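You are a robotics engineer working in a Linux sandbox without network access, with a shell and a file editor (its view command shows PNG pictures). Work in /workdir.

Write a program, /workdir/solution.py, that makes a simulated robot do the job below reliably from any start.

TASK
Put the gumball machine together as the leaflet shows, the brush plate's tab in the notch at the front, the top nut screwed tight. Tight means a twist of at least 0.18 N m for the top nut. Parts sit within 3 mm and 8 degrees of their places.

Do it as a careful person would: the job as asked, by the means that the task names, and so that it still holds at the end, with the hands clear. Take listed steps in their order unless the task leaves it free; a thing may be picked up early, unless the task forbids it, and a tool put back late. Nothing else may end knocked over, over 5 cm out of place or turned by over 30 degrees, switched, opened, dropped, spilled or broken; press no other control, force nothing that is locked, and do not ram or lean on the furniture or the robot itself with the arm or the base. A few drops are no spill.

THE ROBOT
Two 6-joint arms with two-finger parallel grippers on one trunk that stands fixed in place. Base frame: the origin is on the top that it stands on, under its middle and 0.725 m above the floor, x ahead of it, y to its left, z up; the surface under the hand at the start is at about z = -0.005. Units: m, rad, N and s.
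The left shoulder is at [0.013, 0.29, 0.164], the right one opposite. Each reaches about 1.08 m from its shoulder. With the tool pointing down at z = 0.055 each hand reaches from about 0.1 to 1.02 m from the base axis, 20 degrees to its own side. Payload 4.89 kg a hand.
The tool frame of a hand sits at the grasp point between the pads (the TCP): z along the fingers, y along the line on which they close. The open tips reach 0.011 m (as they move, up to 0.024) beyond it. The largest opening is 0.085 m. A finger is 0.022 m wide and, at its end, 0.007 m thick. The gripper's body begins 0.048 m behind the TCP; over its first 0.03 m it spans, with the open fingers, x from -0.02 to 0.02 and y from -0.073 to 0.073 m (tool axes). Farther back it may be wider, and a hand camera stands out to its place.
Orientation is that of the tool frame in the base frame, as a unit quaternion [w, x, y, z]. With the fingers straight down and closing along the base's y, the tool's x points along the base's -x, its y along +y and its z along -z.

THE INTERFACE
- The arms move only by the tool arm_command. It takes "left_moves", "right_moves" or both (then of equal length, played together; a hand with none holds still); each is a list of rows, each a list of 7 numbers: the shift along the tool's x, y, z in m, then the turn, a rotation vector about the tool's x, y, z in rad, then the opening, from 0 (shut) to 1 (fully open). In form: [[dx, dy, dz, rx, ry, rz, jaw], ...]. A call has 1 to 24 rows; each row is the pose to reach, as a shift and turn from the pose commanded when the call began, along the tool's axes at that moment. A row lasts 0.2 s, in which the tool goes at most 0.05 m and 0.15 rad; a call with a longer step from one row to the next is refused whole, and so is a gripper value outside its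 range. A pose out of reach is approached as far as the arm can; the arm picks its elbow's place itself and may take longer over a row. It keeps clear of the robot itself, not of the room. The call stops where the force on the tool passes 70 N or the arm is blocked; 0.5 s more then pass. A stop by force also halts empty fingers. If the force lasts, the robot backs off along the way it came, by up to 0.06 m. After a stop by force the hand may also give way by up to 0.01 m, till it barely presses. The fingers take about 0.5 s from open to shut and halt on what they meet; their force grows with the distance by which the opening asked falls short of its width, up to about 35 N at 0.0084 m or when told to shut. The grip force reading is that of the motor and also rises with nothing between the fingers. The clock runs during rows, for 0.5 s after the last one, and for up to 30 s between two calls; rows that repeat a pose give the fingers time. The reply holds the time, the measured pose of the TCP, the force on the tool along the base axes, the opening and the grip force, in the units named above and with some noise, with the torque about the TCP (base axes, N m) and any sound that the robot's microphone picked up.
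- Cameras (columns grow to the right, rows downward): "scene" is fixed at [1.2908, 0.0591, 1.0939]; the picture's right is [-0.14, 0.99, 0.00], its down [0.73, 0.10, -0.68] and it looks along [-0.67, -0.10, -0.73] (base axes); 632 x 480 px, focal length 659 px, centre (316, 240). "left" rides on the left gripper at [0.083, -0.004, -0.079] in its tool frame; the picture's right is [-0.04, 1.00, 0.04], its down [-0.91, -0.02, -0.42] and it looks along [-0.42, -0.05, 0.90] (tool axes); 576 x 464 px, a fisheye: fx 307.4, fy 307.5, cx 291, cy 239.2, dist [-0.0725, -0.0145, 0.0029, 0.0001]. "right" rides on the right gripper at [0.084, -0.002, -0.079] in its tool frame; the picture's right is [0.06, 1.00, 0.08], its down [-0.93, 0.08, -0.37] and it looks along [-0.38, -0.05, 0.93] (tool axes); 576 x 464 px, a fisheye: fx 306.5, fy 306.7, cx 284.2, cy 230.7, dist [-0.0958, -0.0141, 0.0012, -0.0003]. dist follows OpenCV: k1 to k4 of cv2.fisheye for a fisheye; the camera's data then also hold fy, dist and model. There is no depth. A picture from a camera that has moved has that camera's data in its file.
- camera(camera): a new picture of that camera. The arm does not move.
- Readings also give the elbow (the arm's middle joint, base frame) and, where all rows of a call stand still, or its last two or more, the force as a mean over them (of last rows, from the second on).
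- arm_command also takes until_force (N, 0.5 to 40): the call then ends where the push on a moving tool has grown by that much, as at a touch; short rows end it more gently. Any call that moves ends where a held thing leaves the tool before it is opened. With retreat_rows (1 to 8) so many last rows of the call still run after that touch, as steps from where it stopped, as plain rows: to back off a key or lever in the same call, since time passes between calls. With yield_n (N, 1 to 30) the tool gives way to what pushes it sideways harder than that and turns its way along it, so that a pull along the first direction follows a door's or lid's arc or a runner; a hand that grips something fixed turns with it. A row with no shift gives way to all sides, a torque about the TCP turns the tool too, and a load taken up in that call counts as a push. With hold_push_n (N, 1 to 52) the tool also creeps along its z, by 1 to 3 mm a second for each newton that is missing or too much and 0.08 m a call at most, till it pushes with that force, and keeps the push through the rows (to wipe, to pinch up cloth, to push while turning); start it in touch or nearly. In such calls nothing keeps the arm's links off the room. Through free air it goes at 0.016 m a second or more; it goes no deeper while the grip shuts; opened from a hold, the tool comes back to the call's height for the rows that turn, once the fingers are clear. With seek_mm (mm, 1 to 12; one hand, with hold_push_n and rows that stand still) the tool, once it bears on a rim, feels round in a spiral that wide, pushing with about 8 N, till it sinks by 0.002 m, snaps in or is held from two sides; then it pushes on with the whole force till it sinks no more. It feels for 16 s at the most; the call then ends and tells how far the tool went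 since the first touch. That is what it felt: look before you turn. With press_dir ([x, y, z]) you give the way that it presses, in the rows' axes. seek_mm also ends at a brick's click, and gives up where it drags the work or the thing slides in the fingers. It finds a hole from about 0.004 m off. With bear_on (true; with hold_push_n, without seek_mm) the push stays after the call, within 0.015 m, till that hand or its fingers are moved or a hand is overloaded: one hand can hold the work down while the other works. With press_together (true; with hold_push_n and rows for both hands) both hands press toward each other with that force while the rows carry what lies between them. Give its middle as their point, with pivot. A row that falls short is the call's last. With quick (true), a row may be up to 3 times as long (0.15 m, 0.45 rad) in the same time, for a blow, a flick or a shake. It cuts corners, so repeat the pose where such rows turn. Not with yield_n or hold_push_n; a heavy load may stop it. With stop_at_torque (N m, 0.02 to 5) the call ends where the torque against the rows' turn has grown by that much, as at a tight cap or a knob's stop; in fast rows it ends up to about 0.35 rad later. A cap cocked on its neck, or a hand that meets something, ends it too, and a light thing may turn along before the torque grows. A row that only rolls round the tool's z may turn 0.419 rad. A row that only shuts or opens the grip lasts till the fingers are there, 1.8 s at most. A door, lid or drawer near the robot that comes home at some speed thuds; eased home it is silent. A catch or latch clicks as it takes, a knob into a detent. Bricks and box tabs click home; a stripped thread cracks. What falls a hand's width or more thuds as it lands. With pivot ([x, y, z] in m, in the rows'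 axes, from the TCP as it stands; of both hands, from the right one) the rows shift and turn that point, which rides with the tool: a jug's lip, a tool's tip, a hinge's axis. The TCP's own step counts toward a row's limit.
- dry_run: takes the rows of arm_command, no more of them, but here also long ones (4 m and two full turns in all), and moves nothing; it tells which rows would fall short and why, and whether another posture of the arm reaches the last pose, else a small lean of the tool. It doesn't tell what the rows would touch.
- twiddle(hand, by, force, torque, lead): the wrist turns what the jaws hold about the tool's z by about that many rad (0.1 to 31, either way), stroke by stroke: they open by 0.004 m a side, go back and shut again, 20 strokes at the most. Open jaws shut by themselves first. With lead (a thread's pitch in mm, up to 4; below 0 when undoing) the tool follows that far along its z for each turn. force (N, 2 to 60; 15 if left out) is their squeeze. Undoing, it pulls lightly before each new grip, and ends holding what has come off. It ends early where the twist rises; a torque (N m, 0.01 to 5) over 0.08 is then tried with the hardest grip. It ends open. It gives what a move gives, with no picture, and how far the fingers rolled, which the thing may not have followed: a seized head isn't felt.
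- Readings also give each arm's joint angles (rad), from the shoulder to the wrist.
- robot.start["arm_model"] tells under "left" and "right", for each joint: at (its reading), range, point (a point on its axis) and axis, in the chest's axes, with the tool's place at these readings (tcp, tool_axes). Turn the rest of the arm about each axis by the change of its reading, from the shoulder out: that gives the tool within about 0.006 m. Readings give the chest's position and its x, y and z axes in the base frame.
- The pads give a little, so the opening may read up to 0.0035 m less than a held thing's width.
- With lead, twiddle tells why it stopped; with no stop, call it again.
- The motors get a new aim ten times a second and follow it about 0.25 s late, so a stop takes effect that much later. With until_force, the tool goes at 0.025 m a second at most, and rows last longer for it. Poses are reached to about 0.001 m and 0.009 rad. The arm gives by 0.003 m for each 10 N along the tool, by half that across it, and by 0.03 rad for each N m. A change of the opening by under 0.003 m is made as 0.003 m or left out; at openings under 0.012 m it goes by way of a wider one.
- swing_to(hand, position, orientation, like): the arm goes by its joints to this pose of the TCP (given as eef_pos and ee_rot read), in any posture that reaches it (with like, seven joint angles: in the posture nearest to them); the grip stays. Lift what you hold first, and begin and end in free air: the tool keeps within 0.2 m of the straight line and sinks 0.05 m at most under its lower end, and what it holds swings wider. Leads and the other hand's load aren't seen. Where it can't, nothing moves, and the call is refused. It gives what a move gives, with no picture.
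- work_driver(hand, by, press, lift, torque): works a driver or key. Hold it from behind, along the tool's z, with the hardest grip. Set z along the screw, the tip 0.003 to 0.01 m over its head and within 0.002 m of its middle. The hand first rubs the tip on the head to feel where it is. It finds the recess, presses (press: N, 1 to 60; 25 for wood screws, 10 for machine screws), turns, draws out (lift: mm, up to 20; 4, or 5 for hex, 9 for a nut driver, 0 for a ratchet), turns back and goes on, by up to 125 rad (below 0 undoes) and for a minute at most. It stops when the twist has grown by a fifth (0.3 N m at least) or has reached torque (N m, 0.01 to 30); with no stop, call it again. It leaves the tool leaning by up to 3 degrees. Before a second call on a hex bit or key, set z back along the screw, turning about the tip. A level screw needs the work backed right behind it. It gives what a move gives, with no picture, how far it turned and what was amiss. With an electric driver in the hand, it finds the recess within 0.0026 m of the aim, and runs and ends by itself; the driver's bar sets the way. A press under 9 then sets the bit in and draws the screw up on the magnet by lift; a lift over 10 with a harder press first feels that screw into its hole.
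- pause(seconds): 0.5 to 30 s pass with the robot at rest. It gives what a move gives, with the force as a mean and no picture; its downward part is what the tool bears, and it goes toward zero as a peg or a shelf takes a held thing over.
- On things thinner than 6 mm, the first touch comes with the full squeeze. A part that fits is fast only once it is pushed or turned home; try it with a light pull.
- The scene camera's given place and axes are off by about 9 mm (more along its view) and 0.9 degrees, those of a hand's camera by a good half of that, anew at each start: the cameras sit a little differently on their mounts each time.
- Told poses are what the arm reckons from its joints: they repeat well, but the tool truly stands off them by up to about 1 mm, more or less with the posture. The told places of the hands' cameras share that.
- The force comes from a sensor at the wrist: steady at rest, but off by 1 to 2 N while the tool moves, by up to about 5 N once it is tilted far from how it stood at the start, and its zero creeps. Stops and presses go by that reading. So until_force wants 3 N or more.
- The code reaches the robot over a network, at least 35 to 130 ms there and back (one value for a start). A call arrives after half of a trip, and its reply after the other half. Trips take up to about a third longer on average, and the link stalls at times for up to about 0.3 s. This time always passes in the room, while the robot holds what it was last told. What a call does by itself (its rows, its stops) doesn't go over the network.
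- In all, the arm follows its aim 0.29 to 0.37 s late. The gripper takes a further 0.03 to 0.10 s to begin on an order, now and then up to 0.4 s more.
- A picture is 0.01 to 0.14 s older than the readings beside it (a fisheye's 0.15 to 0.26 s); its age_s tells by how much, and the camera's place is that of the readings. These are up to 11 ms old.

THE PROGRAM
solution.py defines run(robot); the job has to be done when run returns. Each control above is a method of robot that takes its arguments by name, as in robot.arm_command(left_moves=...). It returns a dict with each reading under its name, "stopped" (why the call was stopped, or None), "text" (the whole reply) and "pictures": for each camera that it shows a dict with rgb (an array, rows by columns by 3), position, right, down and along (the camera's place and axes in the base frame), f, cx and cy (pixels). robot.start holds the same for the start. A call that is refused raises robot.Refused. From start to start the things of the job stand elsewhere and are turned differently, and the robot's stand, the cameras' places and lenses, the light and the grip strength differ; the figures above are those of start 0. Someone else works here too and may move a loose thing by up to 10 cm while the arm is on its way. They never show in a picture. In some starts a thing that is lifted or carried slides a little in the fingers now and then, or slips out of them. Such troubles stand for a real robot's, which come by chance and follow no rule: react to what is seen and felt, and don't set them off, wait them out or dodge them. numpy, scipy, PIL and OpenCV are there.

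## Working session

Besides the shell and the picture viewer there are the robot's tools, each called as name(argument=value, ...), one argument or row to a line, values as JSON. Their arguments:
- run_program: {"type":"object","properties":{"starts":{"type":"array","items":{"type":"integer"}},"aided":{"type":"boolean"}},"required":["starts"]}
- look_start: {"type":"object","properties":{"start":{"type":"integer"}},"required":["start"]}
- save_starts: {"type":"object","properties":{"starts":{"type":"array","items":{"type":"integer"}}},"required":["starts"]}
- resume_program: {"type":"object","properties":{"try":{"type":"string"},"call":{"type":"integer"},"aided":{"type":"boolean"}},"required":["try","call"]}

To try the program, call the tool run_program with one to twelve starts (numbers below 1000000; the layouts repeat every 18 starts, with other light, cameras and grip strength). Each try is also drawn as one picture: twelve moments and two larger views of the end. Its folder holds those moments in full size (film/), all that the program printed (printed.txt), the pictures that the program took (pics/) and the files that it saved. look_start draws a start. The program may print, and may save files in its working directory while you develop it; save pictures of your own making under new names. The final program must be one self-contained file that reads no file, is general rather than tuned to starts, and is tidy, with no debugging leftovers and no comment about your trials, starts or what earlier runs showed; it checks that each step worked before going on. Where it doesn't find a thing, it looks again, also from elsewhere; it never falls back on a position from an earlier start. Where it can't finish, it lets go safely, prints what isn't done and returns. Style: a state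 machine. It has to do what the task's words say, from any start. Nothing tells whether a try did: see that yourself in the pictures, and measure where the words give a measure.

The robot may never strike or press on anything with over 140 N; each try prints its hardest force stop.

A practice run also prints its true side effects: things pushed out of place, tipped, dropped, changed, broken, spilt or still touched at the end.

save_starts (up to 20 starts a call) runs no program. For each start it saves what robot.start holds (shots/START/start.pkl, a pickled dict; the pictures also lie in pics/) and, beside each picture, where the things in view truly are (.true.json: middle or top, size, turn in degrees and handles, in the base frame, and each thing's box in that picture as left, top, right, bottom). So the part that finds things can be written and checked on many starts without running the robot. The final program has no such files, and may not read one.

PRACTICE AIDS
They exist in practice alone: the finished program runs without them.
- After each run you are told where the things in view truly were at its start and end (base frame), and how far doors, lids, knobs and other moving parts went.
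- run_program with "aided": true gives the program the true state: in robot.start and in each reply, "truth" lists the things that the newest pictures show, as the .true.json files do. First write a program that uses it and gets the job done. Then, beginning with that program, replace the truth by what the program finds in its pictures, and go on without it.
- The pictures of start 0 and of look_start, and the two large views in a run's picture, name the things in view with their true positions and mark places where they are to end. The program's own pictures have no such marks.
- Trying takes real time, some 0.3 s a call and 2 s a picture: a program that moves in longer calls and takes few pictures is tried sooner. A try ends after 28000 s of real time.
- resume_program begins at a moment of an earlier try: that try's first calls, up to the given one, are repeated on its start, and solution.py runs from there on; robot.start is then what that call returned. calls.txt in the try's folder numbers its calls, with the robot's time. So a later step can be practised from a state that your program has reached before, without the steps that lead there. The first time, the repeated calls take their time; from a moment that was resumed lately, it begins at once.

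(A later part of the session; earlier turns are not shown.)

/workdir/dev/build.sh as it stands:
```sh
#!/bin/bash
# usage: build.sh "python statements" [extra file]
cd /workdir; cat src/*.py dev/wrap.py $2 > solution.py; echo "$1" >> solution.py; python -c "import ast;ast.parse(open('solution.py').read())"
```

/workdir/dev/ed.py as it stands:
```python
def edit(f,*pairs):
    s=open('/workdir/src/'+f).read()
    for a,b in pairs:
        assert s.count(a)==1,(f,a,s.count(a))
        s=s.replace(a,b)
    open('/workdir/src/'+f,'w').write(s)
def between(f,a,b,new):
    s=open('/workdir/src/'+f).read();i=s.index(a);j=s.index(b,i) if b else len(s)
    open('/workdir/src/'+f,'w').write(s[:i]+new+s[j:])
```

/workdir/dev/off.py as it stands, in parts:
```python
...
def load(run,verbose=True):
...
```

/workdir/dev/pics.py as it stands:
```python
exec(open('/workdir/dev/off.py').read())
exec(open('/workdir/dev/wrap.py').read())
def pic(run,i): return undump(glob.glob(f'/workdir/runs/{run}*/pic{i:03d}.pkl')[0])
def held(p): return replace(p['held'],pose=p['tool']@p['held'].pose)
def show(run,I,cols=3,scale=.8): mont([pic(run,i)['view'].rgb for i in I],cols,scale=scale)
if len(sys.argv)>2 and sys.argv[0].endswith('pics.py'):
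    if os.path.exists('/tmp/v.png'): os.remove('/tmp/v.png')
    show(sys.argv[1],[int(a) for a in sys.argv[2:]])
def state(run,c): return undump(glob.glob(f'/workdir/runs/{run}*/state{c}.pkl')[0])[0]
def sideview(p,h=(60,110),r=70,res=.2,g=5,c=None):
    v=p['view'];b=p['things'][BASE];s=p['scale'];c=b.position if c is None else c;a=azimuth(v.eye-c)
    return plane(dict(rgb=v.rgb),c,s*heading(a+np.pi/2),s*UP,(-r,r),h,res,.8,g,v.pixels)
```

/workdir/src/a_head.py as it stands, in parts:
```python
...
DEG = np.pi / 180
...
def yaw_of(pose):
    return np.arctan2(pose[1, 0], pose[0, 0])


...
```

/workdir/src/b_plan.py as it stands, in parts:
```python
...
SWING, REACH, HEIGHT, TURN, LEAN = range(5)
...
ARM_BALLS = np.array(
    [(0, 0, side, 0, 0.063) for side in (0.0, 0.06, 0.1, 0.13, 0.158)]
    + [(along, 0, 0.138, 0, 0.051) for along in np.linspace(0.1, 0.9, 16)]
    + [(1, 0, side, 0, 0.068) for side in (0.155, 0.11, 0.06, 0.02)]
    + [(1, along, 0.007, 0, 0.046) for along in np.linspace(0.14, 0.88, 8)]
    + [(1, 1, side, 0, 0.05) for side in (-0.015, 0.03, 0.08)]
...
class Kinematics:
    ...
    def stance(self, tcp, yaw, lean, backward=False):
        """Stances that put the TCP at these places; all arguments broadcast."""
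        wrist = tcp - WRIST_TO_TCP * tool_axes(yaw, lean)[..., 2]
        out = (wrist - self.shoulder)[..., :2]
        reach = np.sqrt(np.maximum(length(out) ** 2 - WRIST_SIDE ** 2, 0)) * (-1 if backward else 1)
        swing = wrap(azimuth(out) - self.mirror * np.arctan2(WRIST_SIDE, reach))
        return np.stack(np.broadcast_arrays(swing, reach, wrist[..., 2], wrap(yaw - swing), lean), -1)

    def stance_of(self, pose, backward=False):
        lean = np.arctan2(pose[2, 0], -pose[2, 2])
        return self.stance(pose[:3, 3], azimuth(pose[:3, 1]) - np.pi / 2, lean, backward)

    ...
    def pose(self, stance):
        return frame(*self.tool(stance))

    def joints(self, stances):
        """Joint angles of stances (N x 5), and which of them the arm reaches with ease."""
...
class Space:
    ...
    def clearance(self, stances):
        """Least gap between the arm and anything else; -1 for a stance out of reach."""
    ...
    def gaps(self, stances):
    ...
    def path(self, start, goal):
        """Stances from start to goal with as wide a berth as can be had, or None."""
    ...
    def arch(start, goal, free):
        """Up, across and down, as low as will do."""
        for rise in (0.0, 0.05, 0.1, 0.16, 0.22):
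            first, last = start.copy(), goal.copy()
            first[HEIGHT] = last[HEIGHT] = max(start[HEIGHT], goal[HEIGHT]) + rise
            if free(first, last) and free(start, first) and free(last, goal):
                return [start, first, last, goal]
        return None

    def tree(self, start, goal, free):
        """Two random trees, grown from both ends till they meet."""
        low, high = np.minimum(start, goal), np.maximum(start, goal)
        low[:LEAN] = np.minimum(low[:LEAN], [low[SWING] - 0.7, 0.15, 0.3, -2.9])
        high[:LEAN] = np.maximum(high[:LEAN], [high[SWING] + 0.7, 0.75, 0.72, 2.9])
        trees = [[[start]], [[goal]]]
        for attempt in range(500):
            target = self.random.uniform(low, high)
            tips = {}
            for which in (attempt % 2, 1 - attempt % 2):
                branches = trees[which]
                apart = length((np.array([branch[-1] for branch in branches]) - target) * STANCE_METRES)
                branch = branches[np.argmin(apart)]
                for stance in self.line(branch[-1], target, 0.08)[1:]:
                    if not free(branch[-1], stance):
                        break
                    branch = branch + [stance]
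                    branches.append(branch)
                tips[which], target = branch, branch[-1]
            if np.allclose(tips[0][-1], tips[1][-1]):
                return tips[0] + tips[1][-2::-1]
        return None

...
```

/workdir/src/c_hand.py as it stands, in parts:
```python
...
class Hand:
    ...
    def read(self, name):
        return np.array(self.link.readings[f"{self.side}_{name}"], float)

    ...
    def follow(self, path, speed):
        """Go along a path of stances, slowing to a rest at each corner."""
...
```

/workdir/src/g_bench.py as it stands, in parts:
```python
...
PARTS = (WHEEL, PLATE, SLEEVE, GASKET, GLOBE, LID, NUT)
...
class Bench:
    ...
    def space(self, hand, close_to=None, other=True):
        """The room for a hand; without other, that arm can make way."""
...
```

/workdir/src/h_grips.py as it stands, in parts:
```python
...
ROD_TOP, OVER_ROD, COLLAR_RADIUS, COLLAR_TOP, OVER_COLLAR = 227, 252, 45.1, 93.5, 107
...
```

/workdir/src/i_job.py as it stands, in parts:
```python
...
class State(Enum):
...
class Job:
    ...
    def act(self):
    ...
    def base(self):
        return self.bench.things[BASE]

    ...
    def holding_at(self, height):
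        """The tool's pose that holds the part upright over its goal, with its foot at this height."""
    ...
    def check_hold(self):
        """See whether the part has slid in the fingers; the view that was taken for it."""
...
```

run_program(
  starts=[0,4],
  aided=true,
)

```text
start 0: the program ran to its end; ended at 181 s after 79 calls; force stops 0; side effects: gum brush is still touched; picture: runs/030_start0/film.png
truly, at the start (base frame, m): candy wheel middle [0.52, -0.192, 0.009], turned 179.0 degrees; brush plate middle [0.373, 0.004, 0.003], turned 74.0 degrees; rod sleeve middle [0.24, -0.238, 0.036], turned -81.0 degrees; gasket middle [0.639, -0.306, -0.001], turned -49.0 degrees; globe middle [0.166, 0.175, 0.053], turned -151.0 degrees; gumball machine lid middle [0.489, -0.347, 0.011], turned -23.0 degrees; top nut middle [0.21, -0.124, 0.007], turned 105.0 degrees; leaflet middle [0.356, -0.508, 0.123], turned 146.0 degrees; gumball machine base middle [0.324, -0.137, 0.111], turned -175.0 degrees
truly, at the end (base frame, m): candy wheel middle [0.325, -0.143, 0.081], turned -176.0 degrees; brush plate middle [0.227, -0.072, 0.403], turned 83.0 degrees; rod sleeve middle [0.24, -0.238, 0.036], turned -81.0 degrees; gasket middle [0.639, -0.306, -0.001], turned -49.0 degrees; globe middle [0.166, 0.175, 0.053], turned -151.0 degrees; gumball machine lid middle [0.489, -0.347, 0.011], turned -23.0 degrees; top nut middle [0.21, -0.124, 0.007], turned 105.0 degrees; gumball machine base middle [0.324, -0.137, 0.111], turned -175.0 degrees
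[call 0 t 0 real 0] 0 SURVEY
[call 31 t 80 real 79] 0 CHOOSE
    grip right (56, 6) 0 yaws 15 21 room 45 
[call 31 t 80 real 79] 0 APPROACH
    fit candy wheel pic 13 agree 1.00 seen 1.00 shift [1.1 1.3 0. ] yaw -0.2 true-est [-1. -0.  1.] yaw -0
    fit candy wheel pic 14 agree 1.00 seen 1.00 shift [-0.1  0.1  0. ] yaw -0.1 true-est [-1. -1.  1.] yaw 0
[call 36 t 97 real 91] 0 GRASP
    fit candy wheel pic 15 agree 1.00 seen 0.51 shift [-0.6  0.2  0. ] yaw -1.4 true-est [-1. -1.  1.] yaw -1
    hold pic 16 agree 0.74 free 0.74 slide [ 0.  -0.1  0.4] turn [-0.3  0.   0.2] true-est [-1. -0.  0.] yaw 0
[call 44 t 108 real 102] 0 CARRY
[call 45 t 114 real 109] 0 AIM
    hold pic 17 agree 0.85 free 0.85 slide [-0.   0.3 -1.2] turn [-0.1 -0.   0.1] true-est [-2. -1. -1.] yaw 1
    fit base pic 19 agree 0.74 seen 1.24 shift [1.4 1.2 0.1] yaw -0.5 true-est [-2. -1. -0.] yaw 1
    hold pic 20 agree 0.82 free 0.83 slide [ 0.  -0.4  0.3] turn [-0.2  0.   0.2] true-est [-1. -1. -1.] yaw -0
[call 52 t 123 real 122] 0 LOWER
    hold pic 21 agree 0.87 free 0.87 slide [-0.  -0.   0.1] turn [-0. -0.  0.] true-est [-1. -1. -1.] yaw -0
    feel False h 185.7 df [-0.5  0.  -0.3]
    feel False h 140.4 df [-0.4 -0.3  0.9]
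    feel False h 95.6 df [ 0.4  0.7 -0.4]
    feel True h 70.4 df [0.  0.2 1.6]
[call 59 t 144 real 147] 0 RELEASE
[call 62 t 149 real 151] 0 INSPECT
    fit candy wheel pic 22 agree 0.90 seen 1.00 shift [0.1 0.6 0. ] yaw -1.0 true-est [-1. -1.  0.] yaw 1
[call 64 t 151 real 153] 1 CHOOSE
    grip right (56, 5) 0 yaws 60 172 room 49 
[call 64 t 151 real 153] 1 APPROACH
    fit brush plate pic 23 agree 0.87 seen 1.00 shift [1.3 1.6 0. ] yaw 1.2 true-est [-2. -1. -0.] yaw 0
    fit brush plate pic 24 agree 0.85 seen 1.00 shift [-0.   0.1  0. ] yaw 0.1 true-est [-2. -1. -0.] yaw 0
[call 68 t 158 real 159] 1 GRASP
    fit brush plate pic 25 agree 0.76 seen 0.74 shift [-0.1 -0.1  0. ] yaw -0.3 true-est [-2. -1. -0.] yaw 1
    hold pic 26 agree 0.63 free 0.70 slide [-0.   0.   0.6] turn [ 0.  0. -0.] true-est [-1. -0.  1.] yaw 0
[call 76 t 169 real 169] 1 CARRY
CARRY: no free way for the right arm
[call 76 t 169 real 172] 1 RECOVER
[call 76 t 169 real 172] 1 FINISH
not fitted: brush plate, rod sleeve, gasket, globe, lid, top nut

start 4: the program ran to its end; ended at 216 s after 103 calls; force stops 0; side effects: gum brush is still touched; picture: runs/030_start4/film.png
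truly, at the start (base frame, m): candy wheel middle [0.716, -0.394, 0.008], turned -66.0 degrees; brush plate middle [0.785, -0.167, 0.003], turned -48.0 degrees; rod sleeve middle [0.495, -0.259, 0.036], turned -133.0 degrees; gasket middle [0.699, -0.649, -0.002], turned 154.0 degrees; globe middle [0.542, 0.045, 0.054], turned -3.0 degrees; gumball machine lid middle [0.555, -0.48, 0.01], turned -31.0 degrees; top nut middle [0.689, -0.059, 0.006], turned 88.0 degrees; gumball machine base middle [0.63, -0.251, 0.113], turned 41.0 degrees; thumb nut middle [0.503, 0.286, 0.007], turned -40.0 degrees
truly, at the end (base frame, m): candy wheel middle [0.626, -0.247, 0.083], turned -78.0 degrees; brush plate middle [0.344, 0.194, 0.392], turned -31.0 degrees; rod sleeve middle [0.495, -0.259, 0.036], turned -133.0 degrees; gasket middle [0.699, -0.649, -0.002], turned 154.0 degrees; globe middle [0.542, 0.045, 0.054], turned -3.0 degrees; gumball machine lid middle [0.555, -0.48, 0.01], turned -31.0 degrees; top nut middle [0.689, -0.059, 0.006], turned 88.0 degrees; thumb nut middle [0.503, 0.286, 0.007], turned -40.0 degrees
 0.  -0.1 -0.5] turn [0. 0. 0.] true-est [-1.  0. -0.] yaw 0
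[call 43 t 96 real 92] 0 SET_DOWN
    hold pic 17 agree 0.80 free 0.80 slide [-0.  -0.2 -0. ] turn [ 0.   0.  -0.1] true-est [-1. -0. -1.] yaw 0
    feel True h 0.4 df [-0.6 -0.3  1. ]
[call 51 t 115 real 111] 0 CHOOSE
    grip right (50, 0) 0 yaws 128 115 room 51 
[call 51 t 115 real 111] 0 APPROACH
    fit candy wheel pic 18 agree 1.00 seen 1.00 shift [-0.9  1.6  0. ] yaw -0.4 true-est [ 0. -2. -1.] yaw -0
    fit candy wheel pic 19 agree 1.00 seen 1.00 shift [-0.4  0.   0. ] yaw -0.2 true-est [ 1. -2. -1.] yaw -0
[call 57 t 126 real 119] 0 GRASP
    fit candy wheel pic 20 agree 0.99 seen 0.59 shift [ 0.4 -0.   0. ] yaw -0.2 true-est [ 0. -2. -1.] yaw -0
    hold pic 21 agree 0.85 free 0.85 slide [ 0.  -0.2 -0.1] turn [-0.7 -0.   0.5] true-est [-0. -1. -0.] yaw 1
[call 65 t 135 real 128] 0 CARRY
[call 66 t 141 real 133] 0 AIM
    hold pic 22 agree 0.91 free 0.91 slide [0.  0.2 0.5] turn [-0.1  0.   0.1] true-est [ 0. -1.  0.] yaw 0
    fit base pic 24 agree 0.89 seen 1.24 shift [-0.3  0.3 -0.2] yaw 0.4 true-est [-0. -0. -1.] yaw -1
    hold pic 25 agree 0.92 free 0.92 slide [ 0.   0.3 -0.4] turn [ 0. -0. -0.] true-est [ 1. -1. -0.] yaw 0
[call 73 t 149 real 145] 0 LOWER
    hold pic 26 agree 0.91 free 0.91 slide [ 0.  -0.6 -0.1] turn [-0.1  0.   0.1] true-est [ 0. -1. -1.] yaw 0
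    feel False h 185.7 df [ 0.1 -0.3  0.4]
    feel False h 141.3 df [ 0.  -0.2  0.4]
    feel False h 96.4 df [-0.4  0.7 -0.1]
    feel True h 70.5 df [ 0.1 -0.1  0.4]
[call 80 t 170 real 167] 0 RELEASE
[call 83 t 174 real 170] 0 INSPECT
    fit candy wheel pic 27 agree 0.85 seen 1.00 shift [ 0.5 -0.7  0. ] yaw -0.4 true-est [-0. -1.  0.] yaw 1
[call 85 t 176 real 172] 1 CHOOSE
    grip left (56, 5) 0 yaws 90 180 room 8 
[call 85 t 176 real 172] 1 APPROACH
    fit brush plate pic 28 agree 0.94 seen 1.00 shift [-0.6 -0.1  0. ] yaw 0.7 true-est [ 0.  0. -0.] yaw -0
    fit brush plate pic 29 agree 0.88 seen 1.00 shift [ 0. -0.  0.] yaw -0.0 true-est [ 0.  0. -0.] yaw -0
[call 92 t 194 real 185] 1 GRASP
    fit brush plate pic 30 agree 0.72 seen 0.72 shift [-0.1 -0.2  0. ] yaw -0.5 true-est [ 1.  0. -0.] yaw 0
    hold pic 31 agree 0.64 free 0.69 slide [-0.  -0.2 -0.3] turn [-0.4  0.   0.3] true-est [ 0. -0. -1.] yaw 1
[call 100 t 204 real 194] 1 CARRY
CARRY: no free way for the left arm
[call 100 t 204 real 197] 1 RECOVER
[call 100 t 204 real 197] 1 FINISH
not fitted: brush plate, rod sleeve, gasket, globe, lid, top nut
```

```bash
cd /workdir && cat > /tmp/a.py <<'E'
exec(open('/workdir/dev/pics.py').read())
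for run,c in(('030_start0',76),('030_start4',100)):
    j=state(run,c);h=j.hand;B=j.bench
    T=j.holding_at(OVER_ROD);st=h.arm.stance_of(T);sp=B.space(h)
    print(j.state,st,h.stance(),sp.clearance(np.array([h.stance(),st])),h.arm.joints(st[None]))
    g=sp.gaps(st[None])[0];print(np.argmin(g),len(ARM_BALLS),sp.load_from,g.min())
    print(T,h.arm.pose(st),yaw_of(T@h.load.pose)/DEG,yaw_of(j.base.pose)/DEG)
E
python /tmp/a.py
```

```text
State.CARRY [0.9436 0.2859 0.4164 2.0427 0.9779] [0.802  0.7201 0.2568 0.2393 0.9791] [0.0377 0.0154] (array([[ 0.9436, -0.3082,  2.4399,  2.7252,  2.4019, -2.311 ]]), array([ True]))
57 39 57 0.01540716571335871
[[ 0.5518 -0.1547  0.8195  0.3177]
 [-0.0878 -0.988  -0.1273 -0.1411]
 [ 0.8293 -0.0017 -0.5588  0.2812]
 [ 0.      0.      0.      1.    ]] [[ 0.552  -0.1547  0.8193  0.3177]
 [-0.0864 -0.988  -0.1283 -0.1411]
 [ 0.8293  0.     -0.5588  0.2812]
 [ 0.      0.      0.      1.    ]] 94.4138703511708 94.4138703511708
State.CARRY [-0.9018  0.7447  0.4226 -2.2331  0.9804] [-0.2988  0.8125  0.2585  1.8696  0.9748] [0.0151 0.0158] (array([[ 0.9018,  0.7704,  1.0958,  2.6086,  2.2851, -2.5216]]), array([ True]))
64 39 57 0.015840682598496532
[[ 0.5567  0.0067  0.8307  0.618 ]
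 [ 0.0058 -1.      0.0042 -0.246 ]
 [ 0.8307  0.0025 -0.5567  0.2878]
 [ 0.      0.      0.      1.    ]] [[ 0.5567  0.0067  0.8307  0.618 ]
 [ 0.0037 -1.      0.0056 -0.246 ]
 [ 0.8307  0.     -0.5567  0.2878]
 [ 0.      0.      0.      1.    ]] -48.160115110239694 -48.160115110239694
```

```bash
cd /workdir && python - <<'E'
exec(open('dev/ed.py').read())
edit('b_plan.py',('''        """Up, across and down, as low as will do."""
        for rise in (0.0, 0.05, 0.1, 0.16, 0.22):
            first, last = start.copy(), goal.copy()
            first[HEIGHT] = last[HEIGHT] = max(start[HEIGHT], goal[HEIGHT]) + rise
''','''        """Up, across and down, as low as will do; a hand that leans less turns more freely."""
        for lean, rise in itertools.product((90 * DEG, 49 * DEG), (0.0, 0.05, 0.1, 0.16, 0.22)):
            first, last = start.copy(), goal.copy()
            first[HEIGHT] = last[HEIGHT] = max(start[HEIGHT], goal[HEIGHT]) + rise
            first[LEAN], last[LEAN] = min(start[LEAN], lean), min(goal[LEAN], lean)
'''),('''        low[:LEAN] = np.minimum(low[:LEAN], [low[SWING] - 0.7, 0.15, 0.3, -2.9])
        high[:LEAN] = np.maximum(high[:LEAN], [high[SWING] + 0.7, 0.75, 0.72, 2.9])
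''','''        low = np.minimum(low, [low[SWING] - 0.7, 0.15, 0.3, -2.9, 35 * DEG])
        high = np.maximum(high, [high[SWING] + 0.7, 0.75, 0.72, 2.9, 0])
'''))
E
cat >> /tmp/a.py <<'E'
    t=time.time();print(np.array(sp.path(h.stance(),st)),time.time()-t)
E
python /tmp/a.py | grep -v '^ \[ 0.  ' | tail -32; dev/build.sh "Dv.resume=('030_start0',76)"
```

```text
State.CARRY [0.9436 0.2859 0.4164 2.0427 0.9779] [0.802  0.7201 0.2568 0.2393 0.9791] [0.0377 0.0154] (array([[ 0.9436, -0.3082,  2.4399,  2.7252,  2.4019, -2.311 ]]), array([ True]))
57 39 57 0.01540716571335871
[[ 0.5518 -0.1547  0.8195  0.3177]
 [-0.0878 -0.988  -0.1273 -0.1411]
 [ 0.8293 -0.0017 -0.5588  0.2812]
 [-0.0864 -0.988  -0.1283 -0.1411]
 [ 0.8293  0.     -0.5588  0.2812]
[[0.802  0.7201 0.2568 0.2393 0.9791]
 [0.802  0.7201 0.4664 0.2393 0.8552]
 [0.9436 0.2859 0.4664 2.0427 0.8552]
 [0.9436 0.2859 0.4164 2.0427 0.9779]] 0.04704785346984863
State.CARRY [-0.9018  0.7447  0.4226 -2.2331  0.9804] [-0.2988  0.8125  0.2585  1.8696  0.9748] [0.0151 0.0158] (array([[ 0.9018,  0.7704,  1.0958,  2.6086,  2.2851, -2.5216]]), array([ True]))
64 39 57 0.015840682598496532
[[ 0.5567  0.0067  0.8307  0.618 ]
 [ 0.0058 -1.      0.0042 -0.246 ]
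 [ 0.8307  0.0025 -0.5567  0.2878]
 [ 0.0037 -1.      0.0056 -0.246 ]
 [ 0.8307  0.     -0.5567  0.2878]
[[-0.2988  0.8125  0.2585  1.8696  0.9748]
 [-0.1499  0.474   0.6541 -2.1268  0.8111]
 [-0.7916  0.727   0.4606 -2.2331  0.9661]
 [-0.9018  0.7447  0.4226 -2.2331  0.9804]] 0.15524029731750488
```

resume_program(
  try="030_start0",
  call=76,
  aided=true,
)

```text
start 0: the program ran to its end; ended at 441 s after 127 calls; force stops 0; side effects: none; picture: runs/031_start0/film.png
truly, at the start (base frame, m): candy wheel middle [0.52, -0.192, 0.009], turned 179.0 degrees; brush plate middle [0.373, 0.004, 0.003], turned 74.0 degrees; rod sleeve middle [0.24, -0.238, 0.036], turned -81.0 degrees; gasket middle [0.639, -0.306, -0.001], turned -49.0 degrees; globe middle [0.166, 0.175, 0.053], turned -151.0 degrees; gumball machine lid middle [0.489, -0.347, 0.011], turned -23.0 degrees; top nut middle [0.21, -0.124, 0.007], turned 105.0 degrees; leaflet middle [0.356, -0.508, 0.123], turned 146.0 degrees; gumball machine base middle [0.324, -0.137, 0.111], turned -175.0 degrees
truly, at the end (base frame, m): candy wheel middle [0.325, -0.143, 0.081], turned -176.0 degrees; brush plate middle [0.324, -0.127, 0.087], turned -176.0 degrees; rod sleeve middle [0.326, -0.143, 0.136], turned -79.0 degrees; gasket middle [0.326, -0.143, 0.071], turned -20.0 degrees; globe middle [-0.027, 0.12, 0.065], turned -23.0 degrees; gumball machine lid middle [0.489, -0.347, 0.011], turned -23.0 degrees; top nut middle [0.21, -0.124, 0.007], turned 105.0 degrees; scrap tray middle [-0.125, 0.207, 0.006], turned 142.0 degrees; gumball machine base middle [0.324, -0.137, 0.111], turned -175.0 degrees; thumb nut middle [-0.223, 0.131, 0.008], turned 89.0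 degrees; thumb nut middle [-0.186, 0.091, 0.008], turned 42.0 degrees
real 117] 2 RELEASE
[call 128 t 277 real 122] 2 INSPECT
    fit rod sleeve pic 42 agree 0.67 seen 1.00 shift [ 0.7 -0.5  0. ] yaw 0.0 true-est [1. 1. 0.]
[call 130 t 279 real 124] 3 CHOOSE
    grip right (56, 2) 1 yaws 0 30 room 46 
[call 130 t 279 real 124] 3 APPROACH
    fit gasket pic 43 agree 0.95 seen 0.60 shift [1.1 1.1 0. ] yaw 0.0 true-est [-2. -0.  1.]
    fit gasket pic 44 agree 0.77 seen 0.72 shift [0.1 0.3 0. ] yaw 0.0 true-est [-2. -0.  1.]
[call 137 t 297 real 137] 3 GRASP
    fit gasket pic 45 agree 0.75 seen 0.67 shift [-0.5 -0.4  0. ] yaw 0.0 true-est [-0.  1.  1.]
    hold pic 46 agree 0.61 free 0.69 slide [-0.   0.7  0.1] turn [-0.  0.  0.] true-est [-1.  0. -0.]
[call 145 t 308 real 147] 3 CARRY
[call 147 t 317 real 157] 3 AIM
    hold pic 47 agree 0.60 free 0.70 slide [ 0. -0. -0.] turn [-0. -0.  0.] true-est [-2. -0.  0.]
    fit base pic 49 agree 0.69 seen 0.83 shift [2.5 1.  1.3] yaw -0.2 true-est [-2. -1. -1.] yaw 0
    hold pic 50 agree 0.66 free 0.70 slide [-0.   0.4 -0.1] turn [-0.  0.  0.] true-est [-1. -1.  1.]
[call 154 t 323 real 166] 3 LOWER
    hold pic 51 agree 0.60 free 0.70 slide [-0.  -0.8  0.9] turn [-0. -0. -0.] true-est [-1.  1.  1.]
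    feel True h 90.0 df [-0.5 -0.6  1.9]
[call 159 t 335 real 181] 3 RELEASE
[call 162 t 340 real 187] 3 PRESS
    feel False h 89.4 df [0. 0. 1.]
    feel False h 83.4 df [ 0.7 -5.   7.6]
    feel False h 79.4 df [-3.1  3.3 14.6]
    feel True h 79.5 df [ 0.5 -0.1  1.6]
    feel True h 79.6 df [-0.3  0.7  1.3]
[call 185 t 407 real 262] 3 INSPECT
    fit gasket pic 52 agree 0.54 seen 1.00 shift [-1.4  0.3  0. ] yaw 0.0 true-est [ 1. -1.  0.]
[call 187 t 409 real 264] 4 CHOOSE
    grip right (42, -1) -1 yaws 60 375 room 81 
[call 187 t 409 real 264] 4 APPROACH
    fit globe pic 53 agree 0.80 seen 0.83 shift [0.8 1.5 0. ] yaw 0.0 true-est [-1. -1. -0.]
    fit globe pic 54 agree 0.63 seen 0.84 shift [-0.7  0.1  0. ] yaw 0.0 true-est [-0. -1. -0.]
[call 193 t 424 real 276] 4 GRASP
    fit globe pic 55 agree 0.45 seen 0.61 shift [-0.2  1.5  0. ] yaw 0.0 true-est [ 1. -0.  1.]
    hold pic 56 agree 0.35 free 0.52 slide [-0.3  0.1  1.2] turn [ 0.4 -0.4  0.3] true-est [ 1. -0.  2.]
[call 201 t 435 real 287] 4 CARRY
    ! 202 heard: thud
    ! 202 stopped in row 6 (right hand): the held thing left the tool; the commanded pose is now the measured one
CARRY: the globe slipped out of the fingers
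[call 202 t 438 real 289] 4 RECOVER
[call 202 t 438 real 289] 4 FINISH
not fitted: globe, lid, top nut
```

```bash
cd /workdir && head -50 runs/031_start0/printed.txt; grep -A40 -e '^--- 197' runs/031_start0/replies.txt | head -5; grep -E -e '^--- (19[3-9]|20[0-3])' -e 'right_(width|grasp_force|force|moment)' runs/031_start0/replies.txt | tail -60
```

```text
[call 76 t 169 real 0] 1 CARRY
[call 78 t 180 real 10] 1 AIM
    hold pic 27 agree 0.62 free 0.68 slide [ 0.   0.5 -0.7] turn [-0.3  0.   0.2] true-est [ 1. -1.  1.] yaw 1
    fit base pic 29 agree 0.79 seen 0.87 shift [-2.8 -1.5  0.1] yaw -0.5 true-est [1. 1. 0.] yaw 1
    hold pic 30 agree 0.61 free 0.66 slide [-0.   0.1 -0.3] turn [ 0.1 -0.  -0.1] true-est [ 2. -0. -0.] yaw 1
[call 85 t 188 real 23] 1 LOWER
    hold pic 31 agree 0.62 free 0.69 slide [-0. -0.  0.] turn [ 0. -0. -0.] true-est [ 1.  0. -0.] yaw 1
    feel False h 186.1 df [ 0.2  0.3 -0.9]
    feel False h 141.3 df [ 0.5 -0.1  0.4]
    feel False h 95.9 df [-0.1  0.2  0. ]
    feel True h 81.5 df [0.1 0.2 1.8]
[call 92 t 209 real 46] 1 RELEASE
[call 95 t 214 real 50] 1 INSPECT
    fit brush plate pic 32 agree 0.70 seen 1.00 shift [0.6 1.  0. ] yaw 0.7 true-est [ 1. -1. -0.] yaw -1
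[call 97 t 216 real 53] 2 CHOOSE
    grip left (31, -3) 0 yaws 225 225 room 29 
[call 97 t 216 real 53] 2 APPROACH
    fit rod sleeve pic 33 agree 0.89 seen 1.00 shift [-0.5  0.2  0. ] yaw 0.0 true-est [1. 1. 0.]
    fit rod sleeve pic 34 agree 0.88 seen 1.00 shift [-0.1 -0.   0. ] yaw 0.0 true-est [1. 1. 0.]
[call 102 t 228 real 62] 2 GRASP
    fit rod sleeve pic 35 agree 0.83 seen 0.62 shift [ 0.4 -0.1  0. ] yaw 0.0 true-est [1. 1. 0.]
    hold pic 36 agree 0.80 free 0.83 slide [ 0.   0.3 -0.2] turn [0.1 0.2 0.1] true-est [ 1.  1. -1.]
[call 110 t 239 real 72] 2 CARRY
[call 112 t 246 real 78] 2 AIM
    hold pic 37 agree 0.79 free 0.81 slide [ 0.  -0.1 -0.2] turn [ 0.  -0.2  0. ] true-est [1. 0. 0.]
    fit base pic 39 agree 0.82 seen 2.00 shift [0.5 0.9 0.4] yaw 1.2 true-est [ 1. -0. -0.] yaw -0
    hold pic 40 agree 0.85 free 0.87 slide [-0.   0.2  0.1] turn [-0.1  0.1 -0. ] true-est [1. 1. 0.]
[call 119 t 254 real 90] 2 LOWER
    hold pic 41 agree 0.80 free 0.81 slide [ 0.  -0.2 -0.2] turn [ 0.  -0.1  0. ] true-est [ 1.  0. -1.]
    feel False h 186.2 df [-0.1 -0.3  0.6]
    feel False h 140.9 df [-0.2  0.3  0. ]
    feel True h 99.0 df [0.3 0.2 0.7]
[call 125 t 272 real 117] 2 RELEASE
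[call 128 t 277 real 122] 2 INSPECT
    fit rod sleeve pic 42 agree 0.67 seen 1.00 shift [ 0.7 -0.5  0. ] yaw 0.0 true-est [1. 1. 0.]
[call 130 t 279 real 124] 3 CHOOSE
    grip right (56, 2) 1 yaws 0 30 room 46 
[call 130 t 279 real 124] 3 APPROACH
    fit gasket pic 43 agree 0.95 seen 0.60 shift [1.1 1.1 0. ] yaw 0.0 true-est [-2. -0.  1.]
    fit gasket pic 44 agree 0.77 seen 0.72 shift [0.1 0.3 0. ] yaw 0.0 true-est [-2. -0.  1.]
[call 137 t 297 real 137] 3 GRASP
    fit gasket pic 45 agree 0.75 seen 0.67 shift [-0.5 -0.4  0. ] yaw 0.0 true-est [-0.  1.  1.]
    hold pic 46 agree 0.61 free 0.69 slide [-0.   0.7  0.1] turn [-0.  0.  0.] true-est [-1.  0. -0.]
[call 145 t 308 real 147] 3 CARRY
[call 147 t 317 real 157] 3 AIM
    hold pic 47 agree 0.60 free 0.70 slide [ 0. -0. -0.] turn [-0. -0.  0.] true-est [-2. -0.  0.]
    fit base pic 49 agree 0.69 seen 0.83 shift [2.5 1.  1.3] yaw -0.2 true-est [-2. -1. -1.] yaw 0
    hold pic 50 agree 0.66 free 0.70 slide [-0.   0.4 -0.1] turn [-0.  0.  0.] true-est [-1. -1.  1.]
[call 154 t 323 real 166] 3 LOWER
    hold pic 51 agree 0.60 free 0.70 slide [-0.  -0.8  0.9] turn [-0. -0. -0.] true-est [-1.  1.  1.]
--- 197 arm_command {}
time: 431.8
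left_eef_pos: [-0.0952, 0.2375, 0.4195]
left_ee_rot: [0.0, 0.889, 0.458, 0.001]
left_force: [0.0, -0.2, 1.1]
right_grasp_force: 0.0
right_force: [-0.2, 0.5, -1.4]
right_moment: [-0.07, -0.01, -0.01]
right_width: 0.0195
right_grasp_force: 0.0
right_force: [0.0, 0.2, -1.4]
right_moment: [-0.03, 0.01, -0.01]
right_width: 0.0195
right_grasp_force: 0.1
right_force: [-0.4, -1.0, 0.1]
right_moment: [0.13, -0.02, -0.01]
right_width: 0.0853
right_grasp_force: 0.1
right_force: [0.3, -0.7, 0.4]
right_moment: [0.13, 0.04, -0.05]
right_width: 0.0853
right_grasp_force: 0.0
--- 193 camera {'camera': 'right'}
--- 194 arm_command {}
right_force: [0.4, -0.5, 0.4]
right_moment: [0.12, 0.05, -0.06]
right_width: 0.0204
right_grasp_force: 0.1
--- 195 arm_command {}
right_force: [0.5, -0.7, 0.3]
right_moment: [0.13, 0.07, -0.07]
right_width: 0.0204
right_grasp_force: 0.2
--- 196 arm_command {'until_force': 4}
right_force: [-1.0, -0.7, 0.4]
right_moment: [0.14, -0.1, 0.06]
right_width: 0.0204
right_grasp_force: 0.0
--- 197 arm_command {}
right_force: [-0.1, -1.0, 1.0]
right_moment: [0.1, -0.16, 0.0]
right_width: 0.0044
right_grasp_force: 31.6
--- 198 camera {'camera': 'right'}
--- 199 arm_command {}
right_force: [-0.6, -0.8, -1.5]
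right_moment: [0.08, -0.1, -0.01]
right_width: 0.0044
right_grasp_force: 31.9
--- 200 arm_command {}
right_force: [0.0, -1.4, -1.6]
right_moment: [0.13, -0.04, -0.08]
right_width: 0.0044
right_grasp_force: 31.5
--- 201 camera {'camera': 'right'}
--- 202 arm_command {}
right_force: [-0.2, -0.4, 0.1]
right_moment: [0.06, 0.01, 0.0]
right_width: 0.0
right_grasp_force: 25.5
--- 203 arm_command {}
right_force: [0.1, 0.1, -0.7]
right_moment: [-0.03, 0.02, -0.01]
right_width: 0.0
right_grasp_force: 25.8
```

View /workdir/runs/031_start0/film.png

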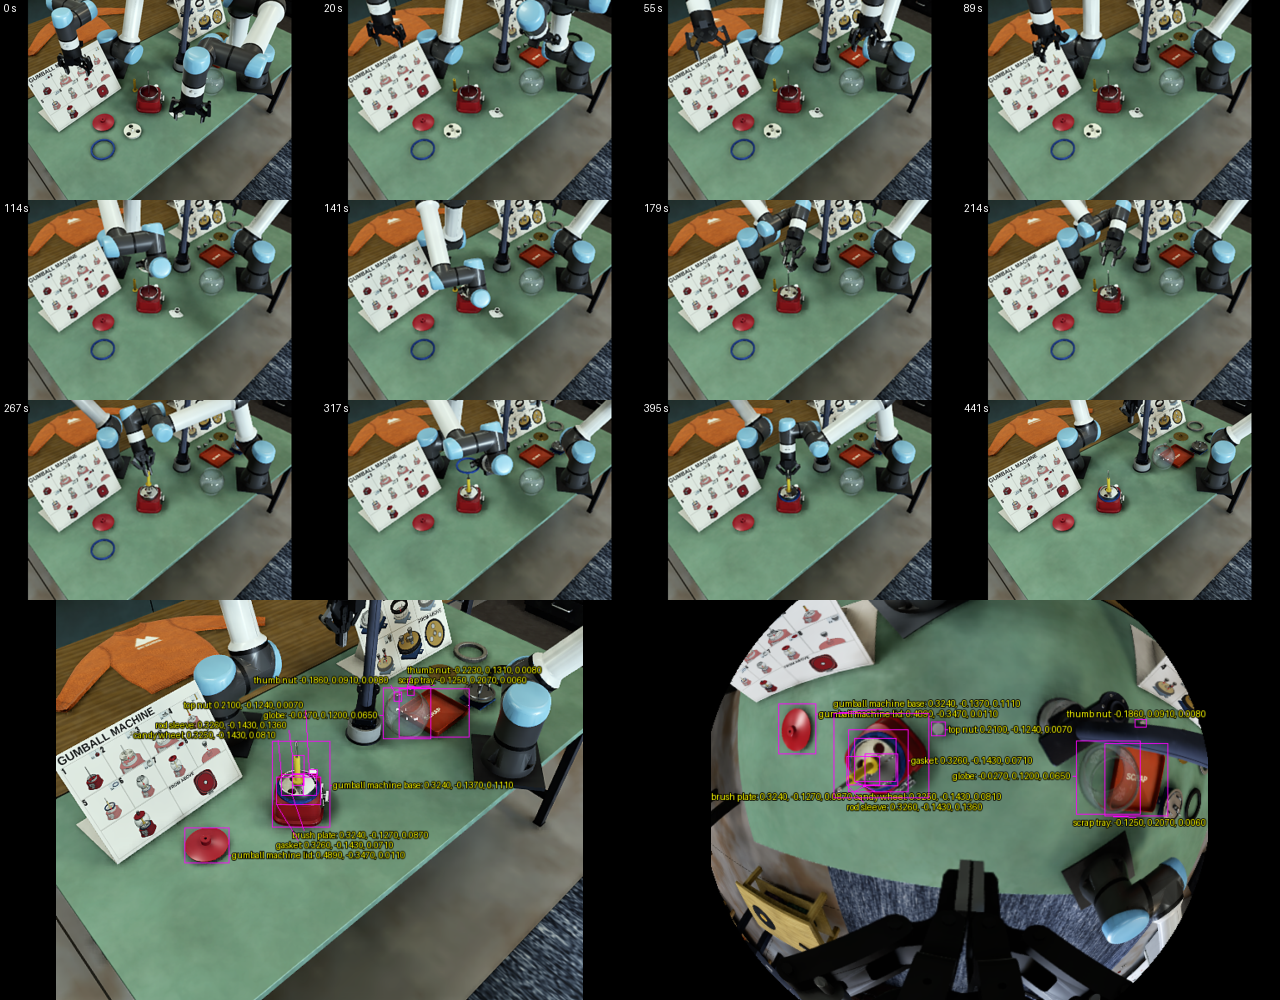

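```bash
cd /workdir && sed -n 195,206p runs/031_start0/calls.txt; cat > /tmp/p.py <<'E'
def probe(j):
    h=j.hand;B=j.bench
    st=h.arm.stance_of(j.holding_at(OVER_ROD));s0=h.stance();path=B.space(h).path(s0,st)
    print(np.array(path),[h.arm.pose(s)[:3,3] for s in path])
    def rep(): print('   t',B.link.readings['time'],h.pose()[:3,3],h.read('width'),h.read('grasp_force'),h.read('force'),h.read('moment'))
    for k in range(3):
        h.follow(path,0.14);rep();j.check_hold()
        h.follow(path[::-1],0.14);rep();j.check_hold()
E
dev/build.sh "Dv.resume=('031_start0',201)" /tmp/p.py; python dev/pics.py 031 54 55 56
```

```text
195 427.3 s arm_command
196 430.4 s arm_command
197 431.8 s arm_command
198 431.9 s camera
199 433.4 s arm_command
200 435.3 s arm_command
201 435.4 s camera
202 437.5 s arm_command
203 441.1 s arm_command
```

View /tmp/v.png

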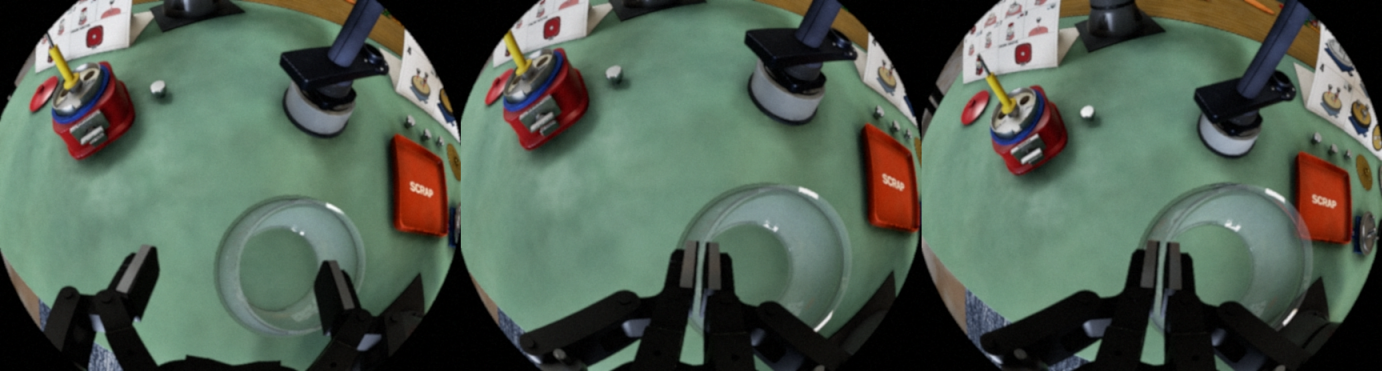

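resume_program(
  try="031_start0",
  call=201,
  aided=true,
)

```text
start 0: the program ran to its end; ended at 438 s after 1 calls; force stops 0; side effects: none; picture: runs/032_start0/film.png
truly, at the start (base frame, m): candy wheel middle [0.52, -0.192, 0.009], turned 179.0 degrees; brush plate middle [0.373, 0.004, 0.003], turned 74.0 degrees; rod sleeve middle [0.24, -0.238, 0.036], turned -81.0 degrees; gasket middle [0.639, -0.306, -0.001], turned -49.0 degrees; globe middle [0.166, 0.175, 0.053], turned -151.0 degrees; gumball machine lid middle [0.489, -0.347, 0.011], turned -23.0 degrees; top nut middle [0.21, -0.124, 0.007], turned 105.0 degrees; leaflet middle [0.356, -0.508, 0.123], turned 146.0 degrees; gumball machine base middle [0.324, -0.137, 0.111], turned -175.0 degrees
truly, at the end (base frame, m): candy wheel middle [0.324, -0.143, 0.081], turned -176.0 degrees; brush plate middle [0.326, -0.129, 0.093], turned 175.0 degrees; rod sleeve middle [0.325, -0.143, 0.142], turned -79.0 degrees; gasket middle [0.639, -0.306, -0.001], turned -49.0 degrees; globe middle [0.125, 0.204, 0.053], turned -151.0 degrees; gumball machine lid middle [0.489, -0.347, 0.011], turned -23.0 degrees; top nut middle [0.21, -0.124, 0.007], turned 105.0 degrees; gumball machine base middle [0.324, -0.137, 0.111], turned -175.0 degrees; scrap tray middle [-0.124, 0.207, 0.006], turned 142.0 degrees; thumb nut middle [-0.223, 0.131, 0.008], turned 89.0 degrees; thumb nut middle [-0.186, 0.091, 0.008], turned 42.0 degrees; thumb nut middle [-0.283, 0.164, 0.008], turned 94.0 degrees
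[[ 1.0817  0.7462  0.4034 -0.0318  0.7354]
 [ 0.5504  0.5059  0.5712  0.0278  0.7353]
 [ 0.2903  0.5039  0.5624 -0.0285  0.7369]] [array([0.2116, 0.1606, 0.2239]), array([ 0.2853, -0.1301,  0.3917]), array([ 0.3475, -0.1896,  0.3832])]
Traceback (most recent call last):
  File "solution.py", line 1962, in run
    try: (probe if 'probe' in globals() else Job.run)(Dv.job)
         ~~~~~~~~~~~~~~~~~~~~~~~~~~~~~~~~~~~~~~~~~~~~^^^^^^^^
  File "solution.py", line 2008, in probe
    h.follow(path,0.14);rep();j.check_hold()
    ~~~~~~~~^^^^^^^^^^^
  File "solution.py", line 486, in follow
    self.play(poses + poses[-1:])
    ~~~~~~~~~^^^^^^^^^^^^^^^^^^^^
  File "solution.py", line 452, in play
    raise Trouble(f"the {self.load.part.name} slipped out of the fingers")
<run_path>.Trouble: the globe slipped out of the fingers
```

```bash
cd /workdir && cat > /tmp/p.py <<'E'
def probe(j):
    B=j.bench;j.state=j.act();B.built+=list(PARTS[:4])
    while j.state not in(State.CARRY,State.RECOVER): j.state=j.act()
    h=j.hand
    st=h.arm.stance_of(j.holding_at(OVER_ROD));s0=h.stance();path=B.space(h).path(s0,st)
    def rep(): print('   t',B.link.readings['time'],h.read('width'),h.read('grasp_force'))
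    for k in range(3):
        h.follow(path,0.14);rep();j.check_hold()
        h.follow(path[::-1],0.14);rep();j.check_hold()
E
dev/build.sh "" /tmp/p.py
```

```text
(no output)
```

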